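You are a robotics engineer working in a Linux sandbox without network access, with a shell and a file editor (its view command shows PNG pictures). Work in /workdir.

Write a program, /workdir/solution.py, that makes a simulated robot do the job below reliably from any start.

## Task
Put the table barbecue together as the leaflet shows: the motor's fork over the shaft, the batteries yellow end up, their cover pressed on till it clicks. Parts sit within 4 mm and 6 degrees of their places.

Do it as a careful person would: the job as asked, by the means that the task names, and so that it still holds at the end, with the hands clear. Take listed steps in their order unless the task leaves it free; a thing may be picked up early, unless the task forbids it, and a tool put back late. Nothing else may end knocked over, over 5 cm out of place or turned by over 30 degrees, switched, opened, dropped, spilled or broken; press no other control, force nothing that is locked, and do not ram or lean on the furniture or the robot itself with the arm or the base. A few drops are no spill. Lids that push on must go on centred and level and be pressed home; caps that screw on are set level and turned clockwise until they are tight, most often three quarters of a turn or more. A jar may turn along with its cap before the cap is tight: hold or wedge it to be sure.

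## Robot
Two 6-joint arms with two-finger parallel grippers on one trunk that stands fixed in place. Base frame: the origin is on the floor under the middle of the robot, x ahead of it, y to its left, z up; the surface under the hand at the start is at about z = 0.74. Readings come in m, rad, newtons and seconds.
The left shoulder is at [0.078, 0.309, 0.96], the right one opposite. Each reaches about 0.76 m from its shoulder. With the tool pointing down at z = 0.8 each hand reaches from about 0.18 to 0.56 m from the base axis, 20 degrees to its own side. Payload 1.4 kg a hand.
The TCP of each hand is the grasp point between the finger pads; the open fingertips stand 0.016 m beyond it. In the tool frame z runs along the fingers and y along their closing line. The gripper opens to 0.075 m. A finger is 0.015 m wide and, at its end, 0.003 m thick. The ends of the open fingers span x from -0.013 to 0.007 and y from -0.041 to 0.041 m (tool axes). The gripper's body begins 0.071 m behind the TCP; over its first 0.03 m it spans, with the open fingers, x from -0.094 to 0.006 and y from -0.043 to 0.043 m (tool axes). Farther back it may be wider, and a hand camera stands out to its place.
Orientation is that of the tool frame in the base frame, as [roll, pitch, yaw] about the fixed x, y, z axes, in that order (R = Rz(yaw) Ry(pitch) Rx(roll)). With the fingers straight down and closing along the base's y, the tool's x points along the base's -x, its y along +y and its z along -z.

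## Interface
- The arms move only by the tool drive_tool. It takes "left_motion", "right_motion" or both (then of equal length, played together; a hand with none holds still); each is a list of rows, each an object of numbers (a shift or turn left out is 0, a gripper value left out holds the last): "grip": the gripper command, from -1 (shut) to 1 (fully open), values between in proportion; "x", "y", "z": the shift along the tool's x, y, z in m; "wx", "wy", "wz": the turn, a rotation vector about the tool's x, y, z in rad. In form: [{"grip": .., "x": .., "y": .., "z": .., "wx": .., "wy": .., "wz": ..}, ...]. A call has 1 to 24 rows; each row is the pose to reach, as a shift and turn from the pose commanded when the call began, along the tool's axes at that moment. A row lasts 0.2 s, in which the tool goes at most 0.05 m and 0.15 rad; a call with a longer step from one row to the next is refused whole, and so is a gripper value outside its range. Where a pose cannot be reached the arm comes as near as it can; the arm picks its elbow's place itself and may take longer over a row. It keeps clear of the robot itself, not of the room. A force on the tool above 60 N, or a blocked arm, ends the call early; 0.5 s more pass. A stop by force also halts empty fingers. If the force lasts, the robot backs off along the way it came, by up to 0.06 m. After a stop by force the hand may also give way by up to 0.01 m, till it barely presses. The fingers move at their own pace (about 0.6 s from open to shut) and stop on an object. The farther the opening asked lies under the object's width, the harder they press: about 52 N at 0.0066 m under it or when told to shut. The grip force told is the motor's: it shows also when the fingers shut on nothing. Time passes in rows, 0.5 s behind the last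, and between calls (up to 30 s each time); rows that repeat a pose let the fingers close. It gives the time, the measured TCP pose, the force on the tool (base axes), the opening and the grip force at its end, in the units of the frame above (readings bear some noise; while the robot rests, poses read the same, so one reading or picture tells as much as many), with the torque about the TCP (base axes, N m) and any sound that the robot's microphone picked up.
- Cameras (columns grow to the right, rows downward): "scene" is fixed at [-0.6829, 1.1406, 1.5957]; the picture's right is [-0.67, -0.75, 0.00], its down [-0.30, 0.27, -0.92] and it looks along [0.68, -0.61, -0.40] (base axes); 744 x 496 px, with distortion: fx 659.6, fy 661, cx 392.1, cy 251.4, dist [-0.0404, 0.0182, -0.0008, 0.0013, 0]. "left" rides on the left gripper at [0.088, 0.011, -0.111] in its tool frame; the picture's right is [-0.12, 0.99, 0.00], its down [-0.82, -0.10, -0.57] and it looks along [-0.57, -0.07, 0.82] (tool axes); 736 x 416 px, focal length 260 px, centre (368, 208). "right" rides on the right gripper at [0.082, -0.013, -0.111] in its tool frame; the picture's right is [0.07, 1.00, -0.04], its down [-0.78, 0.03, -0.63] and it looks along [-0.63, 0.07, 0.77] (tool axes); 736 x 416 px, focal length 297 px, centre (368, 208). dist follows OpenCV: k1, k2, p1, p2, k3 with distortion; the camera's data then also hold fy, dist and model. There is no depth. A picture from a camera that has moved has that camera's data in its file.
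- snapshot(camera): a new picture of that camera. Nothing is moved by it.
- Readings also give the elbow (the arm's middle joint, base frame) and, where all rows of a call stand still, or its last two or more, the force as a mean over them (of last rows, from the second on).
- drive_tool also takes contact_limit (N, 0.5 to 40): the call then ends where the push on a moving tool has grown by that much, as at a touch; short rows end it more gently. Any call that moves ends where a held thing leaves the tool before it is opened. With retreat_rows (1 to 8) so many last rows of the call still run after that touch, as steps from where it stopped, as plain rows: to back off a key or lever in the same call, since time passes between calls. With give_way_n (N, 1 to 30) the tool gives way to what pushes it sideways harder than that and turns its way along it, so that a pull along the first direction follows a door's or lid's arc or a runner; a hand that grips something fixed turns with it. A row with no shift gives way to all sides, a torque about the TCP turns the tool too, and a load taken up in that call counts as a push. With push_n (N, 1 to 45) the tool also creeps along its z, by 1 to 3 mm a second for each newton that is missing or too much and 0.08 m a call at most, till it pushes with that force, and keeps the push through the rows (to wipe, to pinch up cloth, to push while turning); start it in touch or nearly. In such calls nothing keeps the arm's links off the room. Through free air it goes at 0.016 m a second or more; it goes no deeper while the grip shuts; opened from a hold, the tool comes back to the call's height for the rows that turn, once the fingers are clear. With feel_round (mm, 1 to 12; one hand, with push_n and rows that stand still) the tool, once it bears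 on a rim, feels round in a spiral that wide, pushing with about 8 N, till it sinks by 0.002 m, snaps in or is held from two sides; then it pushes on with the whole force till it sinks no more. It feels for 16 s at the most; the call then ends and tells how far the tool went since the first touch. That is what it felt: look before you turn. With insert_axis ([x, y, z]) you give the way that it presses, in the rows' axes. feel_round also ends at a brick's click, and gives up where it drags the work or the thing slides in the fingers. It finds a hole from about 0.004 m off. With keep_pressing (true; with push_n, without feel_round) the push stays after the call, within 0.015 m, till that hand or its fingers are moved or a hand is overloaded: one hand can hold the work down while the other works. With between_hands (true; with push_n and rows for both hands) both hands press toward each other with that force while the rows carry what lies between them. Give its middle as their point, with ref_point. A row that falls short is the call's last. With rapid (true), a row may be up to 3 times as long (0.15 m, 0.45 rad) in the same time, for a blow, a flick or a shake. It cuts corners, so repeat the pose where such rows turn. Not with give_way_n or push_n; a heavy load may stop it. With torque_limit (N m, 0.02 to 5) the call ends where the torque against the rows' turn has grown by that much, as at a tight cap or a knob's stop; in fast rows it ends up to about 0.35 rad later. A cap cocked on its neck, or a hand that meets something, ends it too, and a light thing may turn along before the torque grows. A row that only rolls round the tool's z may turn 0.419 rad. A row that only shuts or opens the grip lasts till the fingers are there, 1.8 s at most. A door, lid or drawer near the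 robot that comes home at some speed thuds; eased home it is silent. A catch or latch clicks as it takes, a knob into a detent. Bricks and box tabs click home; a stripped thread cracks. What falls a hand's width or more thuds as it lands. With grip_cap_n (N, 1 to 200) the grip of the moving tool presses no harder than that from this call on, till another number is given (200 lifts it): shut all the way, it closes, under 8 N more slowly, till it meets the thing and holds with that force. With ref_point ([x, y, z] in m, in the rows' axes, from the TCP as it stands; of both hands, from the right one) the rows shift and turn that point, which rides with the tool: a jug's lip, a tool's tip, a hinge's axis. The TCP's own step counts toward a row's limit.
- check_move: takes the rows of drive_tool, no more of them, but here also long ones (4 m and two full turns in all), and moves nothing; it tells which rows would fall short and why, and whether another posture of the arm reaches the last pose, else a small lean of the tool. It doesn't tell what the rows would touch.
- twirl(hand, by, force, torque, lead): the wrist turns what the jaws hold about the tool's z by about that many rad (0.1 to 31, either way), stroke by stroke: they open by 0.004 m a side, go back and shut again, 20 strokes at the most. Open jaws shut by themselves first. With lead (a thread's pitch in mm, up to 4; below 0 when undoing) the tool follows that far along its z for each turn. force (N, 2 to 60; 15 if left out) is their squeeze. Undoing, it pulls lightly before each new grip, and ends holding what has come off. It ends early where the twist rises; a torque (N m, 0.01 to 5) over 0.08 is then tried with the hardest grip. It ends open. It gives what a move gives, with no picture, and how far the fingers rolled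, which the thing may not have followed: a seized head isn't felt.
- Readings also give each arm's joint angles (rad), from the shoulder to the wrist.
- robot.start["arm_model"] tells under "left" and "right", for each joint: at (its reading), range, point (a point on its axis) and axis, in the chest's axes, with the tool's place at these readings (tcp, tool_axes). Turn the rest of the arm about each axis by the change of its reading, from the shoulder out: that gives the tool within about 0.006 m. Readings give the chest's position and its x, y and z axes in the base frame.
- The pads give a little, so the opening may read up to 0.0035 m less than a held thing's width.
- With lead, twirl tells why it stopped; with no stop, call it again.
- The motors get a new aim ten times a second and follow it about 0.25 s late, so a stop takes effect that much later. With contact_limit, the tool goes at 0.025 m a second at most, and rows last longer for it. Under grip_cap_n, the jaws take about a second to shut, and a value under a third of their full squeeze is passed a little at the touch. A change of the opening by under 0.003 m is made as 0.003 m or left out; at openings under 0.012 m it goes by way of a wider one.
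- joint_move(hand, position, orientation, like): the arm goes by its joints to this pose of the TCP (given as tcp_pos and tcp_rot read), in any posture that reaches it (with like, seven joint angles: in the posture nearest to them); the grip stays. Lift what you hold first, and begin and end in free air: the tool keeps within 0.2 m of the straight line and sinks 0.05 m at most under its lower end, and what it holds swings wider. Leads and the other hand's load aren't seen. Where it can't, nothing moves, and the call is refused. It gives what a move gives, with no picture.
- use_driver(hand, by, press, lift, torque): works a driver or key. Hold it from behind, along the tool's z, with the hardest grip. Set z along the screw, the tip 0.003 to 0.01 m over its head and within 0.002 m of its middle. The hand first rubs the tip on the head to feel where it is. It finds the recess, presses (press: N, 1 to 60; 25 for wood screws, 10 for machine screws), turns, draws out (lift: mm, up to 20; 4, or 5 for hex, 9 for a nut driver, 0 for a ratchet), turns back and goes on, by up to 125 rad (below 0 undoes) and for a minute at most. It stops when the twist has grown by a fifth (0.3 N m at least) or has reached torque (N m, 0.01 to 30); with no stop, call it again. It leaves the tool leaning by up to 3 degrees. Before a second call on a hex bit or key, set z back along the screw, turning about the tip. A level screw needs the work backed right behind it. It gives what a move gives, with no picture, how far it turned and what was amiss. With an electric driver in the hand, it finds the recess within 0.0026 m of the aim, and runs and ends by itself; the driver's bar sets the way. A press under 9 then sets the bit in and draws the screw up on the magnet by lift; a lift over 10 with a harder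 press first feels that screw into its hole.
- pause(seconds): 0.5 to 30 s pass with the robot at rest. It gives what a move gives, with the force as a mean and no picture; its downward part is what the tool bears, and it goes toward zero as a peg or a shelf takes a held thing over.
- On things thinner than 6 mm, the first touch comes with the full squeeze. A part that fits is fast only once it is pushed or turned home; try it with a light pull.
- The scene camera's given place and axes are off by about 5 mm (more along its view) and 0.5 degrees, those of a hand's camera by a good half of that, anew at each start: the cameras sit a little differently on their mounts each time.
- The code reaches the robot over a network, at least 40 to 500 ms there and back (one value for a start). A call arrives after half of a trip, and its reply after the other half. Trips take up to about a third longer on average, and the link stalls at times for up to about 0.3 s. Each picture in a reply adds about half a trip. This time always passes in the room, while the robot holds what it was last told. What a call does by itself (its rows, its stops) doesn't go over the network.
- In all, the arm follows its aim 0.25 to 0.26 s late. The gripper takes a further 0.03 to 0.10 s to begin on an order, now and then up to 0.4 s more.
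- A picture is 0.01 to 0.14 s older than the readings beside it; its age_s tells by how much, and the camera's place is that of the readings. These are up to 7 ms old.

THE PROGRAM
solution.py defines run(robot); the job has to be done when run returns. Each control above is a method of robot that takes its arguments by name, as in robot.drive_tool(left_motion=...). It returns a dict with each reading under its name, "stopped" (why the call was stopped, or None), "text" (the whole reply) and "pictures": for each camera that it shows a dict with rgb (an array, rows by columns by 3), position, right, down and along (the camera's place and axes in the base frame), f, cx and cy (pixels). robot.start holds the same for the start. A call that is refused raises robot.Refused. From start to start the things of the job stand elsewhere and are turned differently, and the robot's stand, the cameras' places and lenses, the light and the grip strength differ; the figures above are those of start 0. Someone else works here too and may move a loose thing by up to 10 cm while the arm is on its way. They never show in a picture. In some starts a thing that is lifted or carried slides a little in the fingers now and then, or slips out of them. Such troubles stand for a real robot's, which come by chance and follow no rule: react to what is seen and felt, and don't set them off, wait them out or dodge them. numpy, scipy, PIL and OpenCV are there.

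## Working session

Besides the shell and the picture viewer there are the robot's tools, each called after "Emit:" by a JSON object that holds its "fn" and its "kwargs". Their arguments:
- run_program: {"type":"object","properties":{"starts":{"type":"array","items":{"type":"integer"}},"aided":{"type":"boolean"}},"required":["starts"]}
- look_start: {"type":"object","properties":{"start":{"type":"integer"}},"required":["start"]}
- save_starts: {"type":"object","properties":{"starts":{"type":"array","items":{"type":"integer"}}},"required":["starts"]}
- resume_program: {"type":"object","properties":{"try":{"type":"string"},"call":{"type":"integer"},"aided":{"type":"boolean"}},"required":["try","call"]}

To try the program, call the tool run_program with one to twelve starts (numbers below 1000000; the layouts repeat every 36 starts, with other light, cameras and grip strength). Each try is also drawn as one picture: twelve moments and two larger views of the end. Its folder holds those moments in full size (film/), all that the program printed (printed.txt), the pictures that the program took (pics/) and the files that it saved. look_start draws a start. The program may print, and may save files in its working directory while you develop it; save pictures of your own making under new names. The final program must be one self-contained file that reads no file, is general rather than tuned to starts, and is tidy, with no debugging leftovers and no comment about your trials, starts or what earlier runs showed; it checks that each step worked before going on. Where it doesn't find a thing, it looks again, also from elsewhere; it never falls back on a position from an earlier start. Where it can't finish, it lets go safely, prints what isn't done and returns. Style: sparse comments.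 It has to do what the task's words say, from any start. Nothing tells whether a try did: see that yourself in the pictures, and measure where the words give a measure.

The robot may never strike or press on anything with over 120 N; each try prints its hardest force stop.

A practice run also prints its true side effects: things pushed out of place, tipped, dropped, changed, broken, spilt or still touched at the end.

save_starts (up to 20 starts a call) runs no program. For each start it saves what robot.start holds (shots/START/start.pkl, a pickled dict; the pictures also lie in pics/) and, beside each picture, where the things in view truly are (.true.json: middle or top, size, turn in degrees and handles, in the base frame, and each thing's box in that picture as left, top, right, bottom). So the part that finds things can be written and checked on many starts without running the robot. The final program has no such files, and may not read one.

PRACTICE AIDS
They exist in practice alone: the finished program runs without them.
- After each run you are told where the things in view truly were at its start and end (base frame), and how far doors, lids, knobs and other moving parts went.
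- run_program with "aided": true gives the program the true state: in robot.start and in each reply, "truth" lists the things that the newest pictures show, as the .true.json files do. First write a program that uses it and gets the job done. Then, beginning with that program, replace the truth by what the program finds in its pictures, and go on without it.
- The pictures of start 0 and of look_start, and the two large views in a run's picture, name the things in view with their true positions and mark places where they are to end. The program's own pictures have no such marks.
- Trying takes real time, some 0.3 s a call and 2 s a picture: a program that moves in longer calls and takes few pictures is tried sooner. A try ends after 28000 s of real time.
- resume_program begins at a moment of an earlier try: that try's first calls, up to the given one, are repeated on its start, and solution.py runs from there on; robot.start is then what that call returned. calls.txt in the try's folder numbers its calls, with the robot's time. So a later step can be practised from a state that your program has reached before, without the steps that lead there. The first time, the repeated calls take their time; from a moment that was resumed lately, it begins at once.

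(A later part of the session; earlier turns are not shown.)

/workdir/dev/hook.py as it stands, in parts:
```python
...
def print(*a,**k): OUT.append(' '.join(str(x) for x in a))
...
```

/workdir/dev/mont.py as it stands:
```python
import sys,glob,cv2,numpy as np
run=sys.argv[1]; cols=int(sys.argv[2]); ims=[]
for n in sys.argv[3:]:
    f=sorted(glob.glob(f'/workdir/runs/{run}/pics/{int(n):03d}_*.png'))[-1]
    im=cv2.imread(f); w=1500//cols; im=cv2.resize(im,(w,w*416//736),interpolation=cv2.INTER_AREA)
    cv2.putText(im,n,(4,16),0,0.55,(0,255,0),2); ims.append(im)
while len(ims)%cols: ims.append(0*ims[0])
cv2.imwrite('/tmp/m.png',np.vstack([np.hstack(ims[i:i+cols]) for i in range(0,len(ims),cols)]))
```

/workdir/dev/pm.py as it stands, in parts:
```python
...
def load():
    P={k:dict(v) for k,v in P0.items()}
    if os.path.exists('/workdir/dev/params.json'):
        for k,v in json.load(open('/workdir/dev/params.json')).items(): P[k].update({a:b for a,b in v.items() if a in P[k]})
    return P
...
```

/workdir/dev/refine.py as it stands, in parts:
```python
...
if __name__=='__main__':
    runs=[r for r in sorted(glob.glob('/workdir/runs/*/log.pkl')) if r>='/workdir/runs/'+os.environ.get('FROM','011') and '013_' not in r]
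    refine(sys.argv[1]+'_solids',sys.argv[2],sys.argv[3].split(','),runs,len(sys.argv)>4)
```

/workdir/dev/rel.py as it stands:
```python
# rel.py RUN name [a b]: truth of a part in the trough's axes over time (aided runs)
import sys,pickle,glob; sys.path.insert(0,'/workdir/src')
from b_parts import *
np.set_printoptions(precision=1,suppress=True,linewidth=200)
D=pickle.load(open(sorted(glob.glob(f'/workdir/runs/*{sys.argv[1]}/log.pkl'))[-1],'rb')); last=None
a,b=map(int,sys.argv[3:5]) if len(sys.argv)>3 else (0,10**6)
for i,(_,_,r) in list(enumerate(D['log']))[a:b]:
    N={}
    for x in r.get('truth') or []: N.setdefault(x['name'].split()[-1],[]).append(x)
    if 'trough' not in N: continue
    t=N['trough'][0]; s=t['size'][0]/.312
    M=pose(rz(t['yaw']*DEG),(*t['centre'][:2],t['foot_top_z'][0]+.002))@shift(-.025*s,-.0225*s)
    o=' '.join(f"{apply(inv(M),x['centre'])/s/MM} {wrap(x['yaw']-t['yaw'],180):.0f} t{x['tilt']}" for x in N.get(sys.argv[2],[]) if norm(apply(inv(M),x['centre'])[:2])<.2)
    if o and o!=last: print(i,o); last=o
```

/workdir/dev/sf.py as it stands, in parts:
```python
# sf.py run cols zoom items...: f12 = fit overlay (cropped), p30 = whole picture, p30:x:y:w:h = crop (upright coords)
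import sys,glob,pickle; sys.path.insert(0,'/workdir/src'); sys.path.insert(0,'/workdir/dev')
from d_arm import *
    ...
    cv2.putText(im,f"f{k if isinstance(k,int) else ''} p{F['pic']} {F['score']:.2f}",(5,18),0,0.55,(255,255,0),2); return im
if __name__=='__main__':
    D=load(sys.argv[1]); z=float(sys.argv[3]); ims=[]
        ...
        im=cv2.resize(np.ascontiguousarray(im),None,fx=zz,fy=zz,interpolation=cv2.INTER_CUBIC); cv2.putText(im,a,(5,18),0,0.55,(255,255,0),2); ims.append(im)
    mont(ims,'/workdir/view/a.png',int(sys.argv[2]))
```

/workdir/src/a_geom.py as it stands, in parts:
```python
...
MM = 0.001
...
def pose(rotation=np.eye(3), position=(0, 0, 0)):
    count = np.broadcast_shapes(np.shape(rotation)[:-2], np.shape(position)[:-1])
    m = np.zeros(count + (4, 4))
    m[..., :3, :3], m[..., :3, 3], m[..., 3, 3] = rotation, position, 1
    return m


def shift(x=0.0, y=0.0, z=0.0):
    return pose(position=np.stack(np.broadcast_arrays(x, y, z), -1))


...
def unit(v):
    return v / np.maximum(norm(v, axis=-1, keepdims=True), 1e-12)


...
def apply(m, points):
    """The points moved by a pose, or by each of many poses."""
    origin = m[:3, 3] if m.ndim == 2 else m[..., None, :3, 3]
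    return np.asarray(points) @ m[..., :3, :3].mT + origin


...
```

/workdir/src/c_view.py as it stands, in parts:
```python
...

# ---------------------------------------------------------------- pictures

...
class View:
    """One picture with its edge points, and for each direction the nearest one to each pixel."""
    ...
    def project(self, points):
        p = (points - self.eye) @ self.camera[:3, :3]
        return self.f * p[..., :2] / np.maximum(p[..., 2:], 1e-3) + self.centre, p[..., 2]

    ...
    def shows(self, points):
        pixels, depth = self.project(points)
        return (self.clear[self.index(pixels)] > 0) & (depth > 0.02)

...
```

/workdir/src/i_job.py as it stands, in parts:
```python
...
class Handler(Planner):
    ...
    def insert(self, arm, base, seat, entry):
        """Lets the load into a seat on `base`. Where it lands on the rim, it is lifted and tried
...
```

```bash
cd /workdir; git -C /workdir status >/dev/null 2>&1; mv dev/mont.py dev/pm.py; ls dev; grep -l "import mont\|from mont" dev/*.py; ls dev/__pycache__ | grep mont; python dev/rel.py 046_start319 shaft; grep -o 'scale [0-9.]*' runs/046_start319/out.txt | awk 'NR%400==1' | tr '\n' ' '; python -c "
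import pickle
D=pickle.load(open('/workdir/runs/046_start319/log.pkl','rb'))
for x in D['log'][0][2]['truth']:
    if 'trough' in x['name']: print(x['size'][0]/.312, x)
"
```

```text
ax.py
ax2.py
ax3.py
ba.pkl
ba.py
ba0.py
ba2.py
ba3.py
bt.py
build.py
c.py
ca.py
ce.py
cg.py
crop.py
cv.py
e1.py
e2.py
e3.py
ed.py
endoff.py
ends.txt
eo.py
ff.py
fitg.py
ft.py
hook.py
inj.py
kin.py
kin20.pkl
lay.py
leaf.pkl
leaf.py
lv.py
md.py
meas.py
mk.py
mock.py
mv.py
o.sh
old
params.json
pm.py
r0.py
r1.py
r2.py
r3.py
r4.py
r5.py
r6.py
r7.py
r8.py
refine.py
rel.py
replay.py
rp.py
sf.py
sl.py
stiff.py
stuck.py
t1.py
t2.py
tr.py
truth.py
unused.py
v.py
v.sh
vz.py
xlib.py
dev/crop.py
dev/lay.py
dev/lv.py
dev/mv.py
dev/sf.py
dev/v.py
dev/vz.py
208 [ 14.8  95.6 181.4] 0 t15
209 [ 13.3  97.4 185.5] 0 t15
210 [ 13.5  96.4 142. ] 0 t15
212 [ 10.5  95.7 131.6] 0 t15
214 [ 10.5  95.7 128.5] 0 t15
215 [ 10.5  95.7 125.4] 0 t15
216 [ 10.5  95.7 122.3] 0 t17
217 [ 10.5  95.7 119.2] 0 t18
218 [ 10.5  95.7 118.2] 0 t19
219 [ 10.5  95.7 132.7] 0 t19
220 [ 11.7  94.9 129.6] 0 t19
221 [ 11.7  94.9 125.4] 0 t19
222 [ 11.7  94.9 121.3] 0 t19
223 [ 11.7  94.9 118.2] 0 t19
225 [ 11.7  94.9 132.7] 0 t20
227 [  8.3  96.3 128.5] 1 t19
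228 [  7.5  95.1 122.3] 1 t19
229 [  7.5  95.1 120.2] 0 t19
230 [  7.5  95.1 119.2] 0 t20
231 [  7.5  95.1 117.1] 0 t20
233 [  9.7  94.5 206.3] 0 t20
244 [ 36.6 102.3 191.8] -4 t22
245 [ 15.6  96.8 185.5] 0 t21
246 [ 14.3  97.6 183.5] 0 t21
247 [ 14.3  97.6 143. ] 0 t21
249 [  8.9  93.3 131.6] 1 t20
251 [ 10.5  95.7 129.6] 0 t21
252 [ 10.5  95.7 125.4] 0 t21
253 [ 10.5  95.7 122.3] 0 t21
254 [ 10.5  95.7 119.2] 0 t21
255 [ 10.5  95.7 118.2] 0 t22
256 [ 10.3  96.7 131.6] 0 t22
257 [ 10.3  96.7 128.5] 0 t22
258 [ 10.3  96.7 126.5] 0 t21
259 [ 10.3  96.7 120.2] 0 t21
260 [ 10.3  96.7 118.2] 0 t22
261 [ 10.5  95.7 118.2] 0 t22
262 [ 10.3  96.7 132.7] 0 t22
264 [  9.7  94.5 126.5] 0 t21
265 [  9.9  93.5 123.3] 0 t21
266 [  9.5  95.5 120.2] 0 t21
267 [  9.5  95.5 119.2] 0 t21
268 [  9.5  95.5 118.2] 0 t21
293 [  9.5  95.5 127.5] 0 t15
294 [  9.5  95.5 128.5] 0 t15
295 [ 18.5  58.2 159.6] 24 t23
296 [ 13.9  64.7 159.6] 19 t13
297 [  5.4  94.6 125.4] 4 t124
298 [  5.4  94.6 125.4] 5 t124
299 [  4.   96.5 125.4] 5 t105
369 [  3.8  97.5 125.4] 5 t105
371 [  5.4  94.6 138.9] 5 t104
373 [  4.2  95.4 144.1] 4 t103
374 [ 10.3  96.7 190.7] -1 t101
375 [  9.3  96.5 194.9] -1 t101
376 [ 10.3  96.7 151.3] -1 t101
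378 [ 12.3  97.2 144.1] -1 t101
380 [ 11.1  98.  137.9] -1 t101
381 [ 11.1  98.  134.8] -1 t101
382 [ 11.1  98.  132.7] -1 t101
383 [ 11.1  98.  142. ] -1 t101
384 [ 11.1  98.  138.9] -1 t101
385 [ 11.1  98.  135.8] -1 t101
386 [ 11.1  98.  131.6] -1 t101
387 [ 11.1  98.  129.6] -1 t101
388 [ 11.3  96.9 125.4] -1 t100
389 [ 11.3  96.9 124.4] -1 t100
391 [ 11.1  98.  128.5] -1 t100
392 [ 11.3  96.9 124.4] 0 t100
394 [ 11.5  95.9 118.2] 0 t106
412 [ 10.7  94.7 127.5] 0 t105
414 [ 12.4  91.9 137.9] 2 t105
416 [ 50.7  51.3 186.6] 31 t104
417 [ 50.5  52.3 186.6] 30 t104
418 [ 49.4  52.1 186.6] 30 t104
425 [ 49.7  51.1 185.5] 31 t105
426 [ 49.9  50.  185.5] 31 t105
428 [ 49.9  50.  186.6] 31 t105
429 [ 49.7  51.1 186.6] 30 t104
431 [ 48.6  50.8 186.6] 30 t104
432 [ 48.6  50.8 186.6] 30 t105
433 [ 48.6  50.8 186.6] 31 t105
435 [ 49.1  48.8 186.6] 31 t105
436 [ 48.9  49.8 186.6] 31 t105
437 [ 48.9  49.8 187.6] 31 t105
438 [ 48.   53.9 188.7] 28 t103
439 [  0.3  63.9 157.6] 19 t84
440 [ -3.1  74.8 154.4] 14 t61
441 [ -9.7 101.  123.3] 3 t50
444 [ -9.7 101.  123.3] 3 t49
459 [ -9.7 101.  123.3] 3 t48
524 [ -9.7 101.  123.3] 3 t46
526 [ -8.5 100.2 139.9] 3 t46
528 [  0.4  93.6 182.4] 1 t46
529 [ -0.1  95.6 187.6] 0 t46
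530 [  1.2  94.8 145.1] 0 t46
532 [ -0.1  95.6 134.8] 0 t46
533 [  0.9  95.8 134.8] 0 t46
534 [ -0.3  96.6 132.7] 0 t45
535 [ -0.3  96.6 128.5] 0 t46
536 [  0.9  95.8 121.3] 0 t46
537 [  0.9  95.8 118.2] 0 t46
538 [ -0.3  96.6 115.1] 0 t46
540 [ -0.3  96.6 111.9] 0 t45
scale 0.9978 scale 0.9710 scale 0.9696 scale 0.9687 scale 0.9686 scale 0.9675 scale 0.9669 scale 0.9669 scale 0.9665 scale 0.9662 scale 0.9663 scale 0.9665 scale 0.9660 scale 0.9659 scale 0.9660 0.9647435897435898 {'name': 'barbecue trough', 'centre': [0.612, -0.161, 0.826], 'size': [0.301, 0.211, 0.162], 'yaw': 11.0, 'tilt': 0, 'foot_top_z': [0.745, 0.907]}ls: cannot access 'dev/__pycache__': No such file or directory
```

```bash
cd /workdir; cat > dev/mont.py <<'E'
import cv2,numpy as np
def mont(ims,path,cols):
    h=max(i.shape[0] for i in ims); w=max(i.shape[1] for i in ims); rows=-(-len(ims)//cols)
    out=np.zeros((rows*h,cols*w,3),np.uint8)
    for k,i in enumerate(ims): out[k//cols*h:k//cols*h+i.shape[0],k%cols*w:k%cols*w+i.shape[1]]=i
    cv2.imwrite(path,out)
E
grep -B1 'racked worm' runs/046_start319/out.txt; for f in runs/*/out.txt; do r=$(grep 'racked worm' $f | awk '{gsub(/[\[\]]/," "); printf "%s ", $4}'); [ -n "$r" ] && echo -n "$(basename $(dirname $f) | sed 's/_start/:/')= $r| "; done; echo; sed -n '/^def shaft_solids/,/^def /p;/^def cradle/,/^def /p;/^CRADLE/,/^STEPS/p' src/b_parts.py; sed -n 23,40p src/b_parts.py
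```

```text
  slide [131. 136. 138. 156. 163. 170. 186. 187. 182. 215. 217. 214. 213.]
  racked worm shaft [11.31  0.   21.9 ]
024:40= -1.01 | 024:42= -13.5 | 024:43= 0.21 | 024:48= -0.95 | 024:49= 4.15 | 024:51= 1.68 | 024:54= 0.24 | 024:55= 0.11 | 027:0= -1.18 | 027:12= 0.82 | 027:2= 0.27 | 027:21= 0.53 | 027:23= 0.32 | 027:28= 1.62 | 027:34= -0.47 | 027:9= -0.2 | 028:21= 0.83 | 028:23= 0.16 | 028:24= 0.23 | 028:28= -0.53 | 028:29= -1.54 | 028:30= -0.11 | 028:31= 0.57 | 028:32= 0.07 | 029:20= -0.53 | 029:24= 0.03 | 029:27= -0.1 | 029:29= -0.15 | 029:30= 0.19 | 029:34= 4.41 | 029:35= -0.7 | 029:7= -0.31 | 032:144= 1.74 | 032:145= -0.05 | 032:146= -1.02 | 032:147= -0.06 | 032:148= 0.63 | 032:149= -0.01 | 032:150= -12.8 | 032:152= 0.02 | 034:153= 1.21 | 034:154= -0.53 | 034:155= -1.1 | 034:156= -0.18 | 034:157= -2.53 | 034:158= 0.57 | 034:159= -3.54 | 034:160= 0.05 | 035:157= -6.02 | 035:160= -0.11 | 035:161= -0.28 | 035:162= -0.52 | 035:163= 0.09 | 035:166= 0.75 | 035:169= -0.32 | 035:170= 0.49 | 036:164= -0.19 | 036:165= -0.1 | 036:167= 0.6 | 036:168= -0.27 | 036:171= -0.78 | 036:172= 0.09 | 036:173= 1.75 | 036:177= -0.01 | 037:174= 0.02 | 037:175= 0.83 | 037:176= 0.22 | 037:178= 4.39 | 037:179= 0.48 | 037:180= -0.01 | 037:181= -0.5 | 037:187= 0.21 | 038:182= -0.13 | 038:183= -0.57 | 038:184= -0.2 | 038:185= 0.14 | 038:193= 0.64 | 038:212= -0.1 | 038:215= -0.57 | 038:216= 0.53 | 039:186= -11.77 | 039:188= -0.15 | 039:189= -3.28 | 039:190= -0.83 | 039:191= 0.06 | 039:192= -0.3 | 039:194= -0.22 | 039:195= 1.88 | 042:217= 2.54 | 042:218= -0.34 | 042:219= -1.16 | 042:220= -0.86 | 042:303= -0.62 | 042:306= -0.12 | 046:319= 11.31 | 
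def shaft_solids():
    return turned((-137.7, -117, 2.5, 2.5, 1, 0), (-117, -113.5, 5, 6.05, 1, 0),
                  (-113.5, 113.5, 6.05, 6.05, 0, 0), (113.5, 117, 6.05, 5, 0, 1),
                  (117, 137.7, 2.5, 2.5, 0, 1))


def cradle_solids():
def cradle_solids():
    solids = [box(-96.3, 96.3, -17.3, 17.3, 0, 4.6)]
    for s in SIDES:
        solids += [box(s * 74.2, s * 89.4, -17.3, 17.3, 4.6, 14.1)]
        solids += [box(s * 74.2, s * 89.4, t * 7.7, t * 17.3, 14.1, 21.9) for t in SIDES]
    return solids


def motor_solids():
CRADLE = Kind("cradle of the shaft", Shape(cradle_solids()))
SPIT_RACK = Kind("rack of the spits", Shape(spit_rack_solids()), (0,))
LEAFLETS = [Kind("leaflet", Shape(leaflet_solids(size), step=6), (0,), plain=0.72)
            for size in np.arange(0.86, 1.15, 0.02)]

# What each rack holds, where, and how loosely.
STOCK = {REST_RACK: [(REST, (0, s * 21.2, 31.8), sigmas(2, 1.5, 0.5, 3, 0.2, 0.4)) for s in SIDES],
         CRADLE: [(SHAFT, (0, 0, 21.9), sigmas(2, 0.8, 0.5, 0, 0.2, 0.4))],
         SPIT_RACK: [(SPIT, (-37.9, y, 23.5), sigmas(2, 1.2, 0.7, 0, 0.3, 0.6)) for y in SLOTS]}

# The leaflet's steps, with each part's seat in the trough's axes: its place and its turn.
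STEPS = ([(GRATE, (0, 0, 47.7), 0)]
        ends = sx * 120.6, sx * 126.5
        pin = sx * 123.4, 113.8
        solids += [rod((sx * 112.7, -78.6, 3), (sx * 112.7, 78.6, 3), 3, rims=(0, 0)),
                   box(*ends, 48.3, 121.3, 88.2, 106.9),
                   prism([(85.1, 106.9), (92.6, 106.9), (92.6, 114.2), (90, 119), (85.1, 119)],
                         0, *ends),
                   prism([(121.3, 106.9), (100.6, 106.9), (100.6, 114.2), (103.2, 119),
                          (121.3, 119)], 0, *ends),
                   rod((*pin, 119), (*pin, 158), 2.9, rims=(0, 0)),
                   rod((*pin, 148), (*pin, 150), 7.6),
                   rod((*pin, 158), (*pin, 165), 2.9, 1.2, rims=(0, 1))]
    solids += walls(139.1, 181.4, 60.9, 132, 67.9, 84.2, 2.95)
    return solids + [box(142, 178.5, 63.8, 129.1, 67.9, 71.3), box(120.6, 139.1, 59, 70, 61.6, 71.3)]


def grate_solids():
    """Most of the bars have no edges, lest they be taken for their neighbours."""
    bars = [box(x - 2.6, x + 2.6, -65.5, 65.5, 6.5, 9.8) for x in np.linspace(-111, 111, 14)]
```

```bash
cd /workdir; cat > dev/so.py <<'E'
# collect survey pictures of the shaft in its cradle, with the true offset
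import sys,glob,pickle; sys.path.insert(0,'/workdir/src'); sys.path.insert(0,'/workdir/dev')
from sf import *
out={}
for f in sorted(glob.glob('/workdir/runs/*/log.pkl')):
    run=f.split('/')[-2]
    if int(run[:3])<24: continue
    try: D=pickle.load(open(f,'rb'))
    except Exception as e: continue
    F=[x for x in D['fits'] if x['kind']=='cradle of the shaft' and x['score']>0.45]
    if not F or F[0]['pic']>60: continue
    T={}
    for _,_,r in D['log']:
        for x in r.get('truth') or []: T.setdefault(x['name'],x)
    off=None
    if 'shaft block' in T and 'brass worm shaft' in T:
        off=np.subtract(T['brass worm shaft']['centre'],T['shaft block']['centre'])@F[0]['at'][:3,0]*1000
    by={}
    for x in F: by[x['pic']]=x
    items=[]
    for i,x in list(by.items())[:12]:
        P=D['log'][i][2]['pictures']; c=list(P)[0]
        items.append((x,c,P[c],D['masks'][i]))
    out[run]=(off,items)
    print(run.replace('_start',':'),None if off is None else round(off,1),len(items),end=' | ')
pickle.dump(out,open('/tmp/so.pkl','wb'))
E
python dev/so.py; ls -la /tmp/so.pkl; cat src/c_view.py | sed -n 1,110p
```

```text
024:40 0.1 4 | 024:42 None 9 | 024:43 None 4 | 024:48 None 5 | 024:49 None 7 | 024:51 0.0 5 | 024:54 -1.0 5 | 024:55 -0.0 5 | 027:0 None 8 | 027:12 None 5 | 027:2 -1.0 7 | 027:21 None 7 | 027:23 0.0 7 | 027:28 None 8 | 027:34 -0.0 8 | 027:9 -0.9 6 | 028:21 -0.1 6 | 028:23 0.0 6 | 028:24 None 7 | 028:28 None 8 | 028:29 -0.0 2 | 028:30 None 4 | 028:31 None 4 | 028:32 0.0 8 | 029:20 None 5 | 029:24 None 9 | 029:27 -0.0 8 | 029:29 0.0 5 | 029:30 None 6 | 029:34 0.0 8 | 029:35 None 6 | 029:7 None 5 | 032:144 None 8 | 032:145 None 7 | 032:146 -1.0 6 | 032:147 -0.1 9 | 032:148 None 6 | 032:149 None 8 | 032:150 None 7 | 032:152 None 6 | 034:153 None 7 | 034:154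 -0.0 7 | 034:155 None 6 | 034:156 None 7 | 034:157 None 4 | 034:158 None 5 | 034:159 None 4 | 034:160 None 6 | 035:157 None 6 | 035:160 None 7 | 035:161 None 5 | 035:162 None 5 | 035:163 None 6 | 035:166 0.1 6 | 035:169 -0.2 6 | 035:170 0.0 6 | 036:164 None 5 | 036:165 None 7 | 036:167 None 6 | 036:168 0.0 8 | 036:171 None 8 | 036:172 None 8 | 036:173 -0.0 8 | 036:177 None 6 | 037:174 None 6 | 037:175 None 4 | 037:176 None 8 | 037:178 0.0 6 | 037:179 None 3 | 037:180 None 7 | 037:181 -0.1 7 | 037:187 None 5 | 038:182 1.0 7 | 038:183 None 9 | 038:184 0.1 5 | 038:185 None 8 | 038:193 None 6 | 038:212 0.0 8 | 038:215 0.2 5 | 038:216 None 8 | 039:186 None 8 | 039:188 None 6 | 039:189 None 6 | 039:190 -0.0 7 | 039:191 -0.0 7 | 039:192 None 5 | 039:194 None 7 | 039:195 None 5 | 042:217 None 6 | 042:218 -1.0 6 | 042:219 None 7 | 042:220 None 6 | 042:303 None 6 | 042:306 -1.0 8 | 046:319 None 4 | -rw-r--r-- 1 agent agent 304276749 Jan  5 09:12 /tmp/so.pkl
from a_geom import *  # build: drop


# ---------------------------------------------------------------- pictures

BINS = 12


class View:
    """One picture with its edge points, and for each direction the nearest one to each pixel."""

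    def __init__(self, picture, camera):
        rgb = np.ascontiguousarray(picture["rgb"])
        self.f = float(picture["f"])
        self.centre = np.array([picture["cx"], picture["cy"]]) - 0.5
        if picture.get("dist") is not None:
            ideal = np.array([[self.f, 0, self.centre[0]], [0, self.f, self.centre[1]], [0, 0, 1]])
            lens = ideal.copy()
            lens[1, 1] = picture.get("fy", self.f)
            maps = cv2.initUndistortRectifyMap(lens, np.asarray(picture["dist"], float), None,
                                               ideal, rgb.shape[1::-1], cv2.CV_32FC1)
            rgb = cv2.remap(rgb, *maps, cv2.INTER_CUBIC, borderMode=cv2.BORDER_REPLICATE)
        self.rgb, self.camera = rgb, camera
        self.height, self.width = rgb.shape[:2]
        self.clear = np.zeros(rgb.shape[:2], np.uint8)
        self.clear[3:-3, 3:-3] = 1
        self.nearest = self.hints = None

    def lab(self):
        return cv2.GaussianBlur(cv2.cvtColor(self.rgb / np.float32(255), cv2.COLOR_RGB2Lab), (0, 0), 0.6)

    def find_edges(self):
        lab = self.lab()
        gx = cv2.Sobel(lab, cv2.CV_32F, 1, 0, scale=1 / 8)
        gy = cv2.Sobel(lab, cv2.CV_32F, 0, 1, scale=1 / 8)
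        tensor = np.dstack([(gx * gx).sum(2), (gx * gy).sum(2), (gy * gy).sum(2)])
        xx, xy, yy = tensor.transpose(2, 0, 1)
        size = np.sqrt((xx + yy + np.hypot(xx - yy, 2 * xy)) / 2)
        xx, xy, yy = cv2.GaussianBlur(tensor, (0, 0), 1.0).transpose(2, 0, 1)
        floor = max(0.9, 1.7 * np.median(size))
        row, col = np.nonzero((size > floor) & (self.clear > 0))
        xx, xy, yy, here = xx[row, col], xy[row, col], yy[row, col], size[row, col]
        angle = np.arctan2(2 * xy, xx - yy) / 2
        across = np.c_[np.cos(angle), np.sin(angle)]
        pixel = np.c_[col, row]
        ahead, behind = between(size, pixel + across), between(size, pixel - across)
        straight = np.hypot(xx - yy, 2 * xy) / (xx + yy)
        peak = (here > ahead) & (here >= behind) & (straight > 0.45)
        offset = (ahead - behind)[peak] / (2 * (2 * here - ahead - behind)[peak])
        self.edge = np.r_[[[-1e4, -1e4]], pixel[peak] + offset[:, None] * across[peak]]
        self.strength = np.r_[0, here[peak] ** 2 / (here[peak] ** 2 + (1.4 * floor) ** 2)]
        row, col, angle = row[peak], col[peak], angle[peak]
        self.nearest = np.zeros((BINS, self.height, self.width), np.min_scalar_type(len(self.edge)))
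        for k in range(BINS):
            index = np.nonzero(np.abs(wrap(angle - k * np.pi / BINS, np.pi)) < 19 * DEG)[0]
            if len(index):
                empty = np.ones((self.height, self.width), np.uint8)
                empty[row[index], col[index]] = 0
                labels = cv2.distanceTransformWithLabels(empty, cv2.DIST_L2, 3,
                                                         labelType=cv2.DIST_LABEL_PIXEL)[1]
                self.nearest[k] = np.r_[0, index + 1][labels]

    def find_hints(self):
        """For each direction, at half size: how much nearer an edge is than is usual thereabouts."""
        if self.nearest is None:
            self.find_edges()
        pixels = np.dstack(np.meshgrid(np.arange(0, self.width, 2), np.arange(0, self.height, 2)))
        hints = []
        for found in self.nearest[:, ::2, ::2]:
            near = self.strength[found] * np.exp(-((self.edge[found] - pixels) ** 2).sum(2) / 18)
            hints.append(near - cv2.GaussianBlur(near, (0, 0), 8))
        self.hints = np.rint(np.multiply(hints, 100)).astype(np.int8)

    @property
    def eye(self):
        return self.camera[:3, 3]

    def project(self, points):
        p = (points - self.eye) @ self.camera[:3, :3]
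        return self.f * p[..., :2] / np.maximum(p[..., 2:], 1e-3) + self.centre, p[..., 2]

    def index(self, pixels):
        whole = np.clip(np.rint(pixels), 0, [self.width - 1, self.height - 1]).astype(int)
        return whole[..., 1], whole[..., 0]

    def shows(self, points):
        pixels, depth = self.project(points)
        return (self.clear[self.index(pixels)] > 0) & (depth > 0.02)

    def blank(self, corners, margin=0):
        """Leaves out the part of the picture that a convex body covers."""
        depth = self.project(corners)[1] - 0.015
        i, j = np.nonzero((depth > 0)[:, None] & (depth <= 0))
        cuts = corners[i] + (corners[j] - corners[i]) * (depth[i] / (depth[i] - depth[j]))[:, None]
        pixels = self.project(np.r_[corners[depth > 0], cuts])[0]
        if len(pixels):
            hull = cv2.convexHull(np.rint(pixels).astype(np.int32))
            cv2.fillConvexPoly(self.clear, hull, 0)
            if margin:
                cv2.polylines(self.clear, [hull], True, 0, 2 * margin)

    def blank_balls(self, centres, radii):
        for pixel, depth, radius in zip(*self.project(centres), radii):
            if depth > radius:
                cv2.circle(self.clear, np.rint(pixel).astype(int), int(self.f * radius / depth), 0, -1)


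def between(image, pixels):
    low = np.floor(pixels).astype(int)
    (x, y), (u, v) = low.T, (pixels - low).T
```

```bash
cd /workdir; cat > dev/so2.py <<'E'
import sys,pickle; sys.path.insert(0,'/workdir/src'); sys.path.insert(0,'/workdir/dev')
from sf import *
A=pickle.load(open('/tmp/so.pkl','rb'))
def strips(run,z=2):
    out=[]
    for F,c,p,m in A[run][1]:
        p=dict(p); p['rgb']=cv2.imdecode(p['rgb'],1); v=View(p,F['camera']); v.clear=np.unpackbits(m).reshape(v.clear.shape)
        at=F['at']@pose(np.eye(3)*F['scale'])@shift(z=.0219)
        eye=apply(inv(at),v.eye); across=unit(np.cross([1,0,0],eye))
        x=np.arange(-175,175,1/z)*MM; y=np.arange(-18,18,1/z)*MM
        P=apply(at,(x[None,:,None]*[1,0,0]+y[:,None,None]*across).reshape(-1,3)).reshape(len(y),len(x),3)
        px=v.project(P)[0].astype(np.float32)
        im=cv2.remap(v.rgb[...,::-1].copy(),px,None,cv2.INTER_CUBIC); im[~v.shows(P)]//=3
        cv2.putText(im,f"{run[9:]} {F['pic']}",(330,12),0,0.45,(255,255,0),1)
        for s in(-137.7,-117,117,137.7): im[:8,int((s+175)*z)]=(0,255,0)
        out.append(im)
    return out
if __name__=='__main__':
    mont(sum([strips(r)[:6] for r in sys.argv[1:]],[]),'/workdir/view/a.png',2)
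E
python dev/so2.py 046_start319 035_start157 037_start178 039_start186 029_start34 024_start49 039_start189
```

```text
(no output)
```

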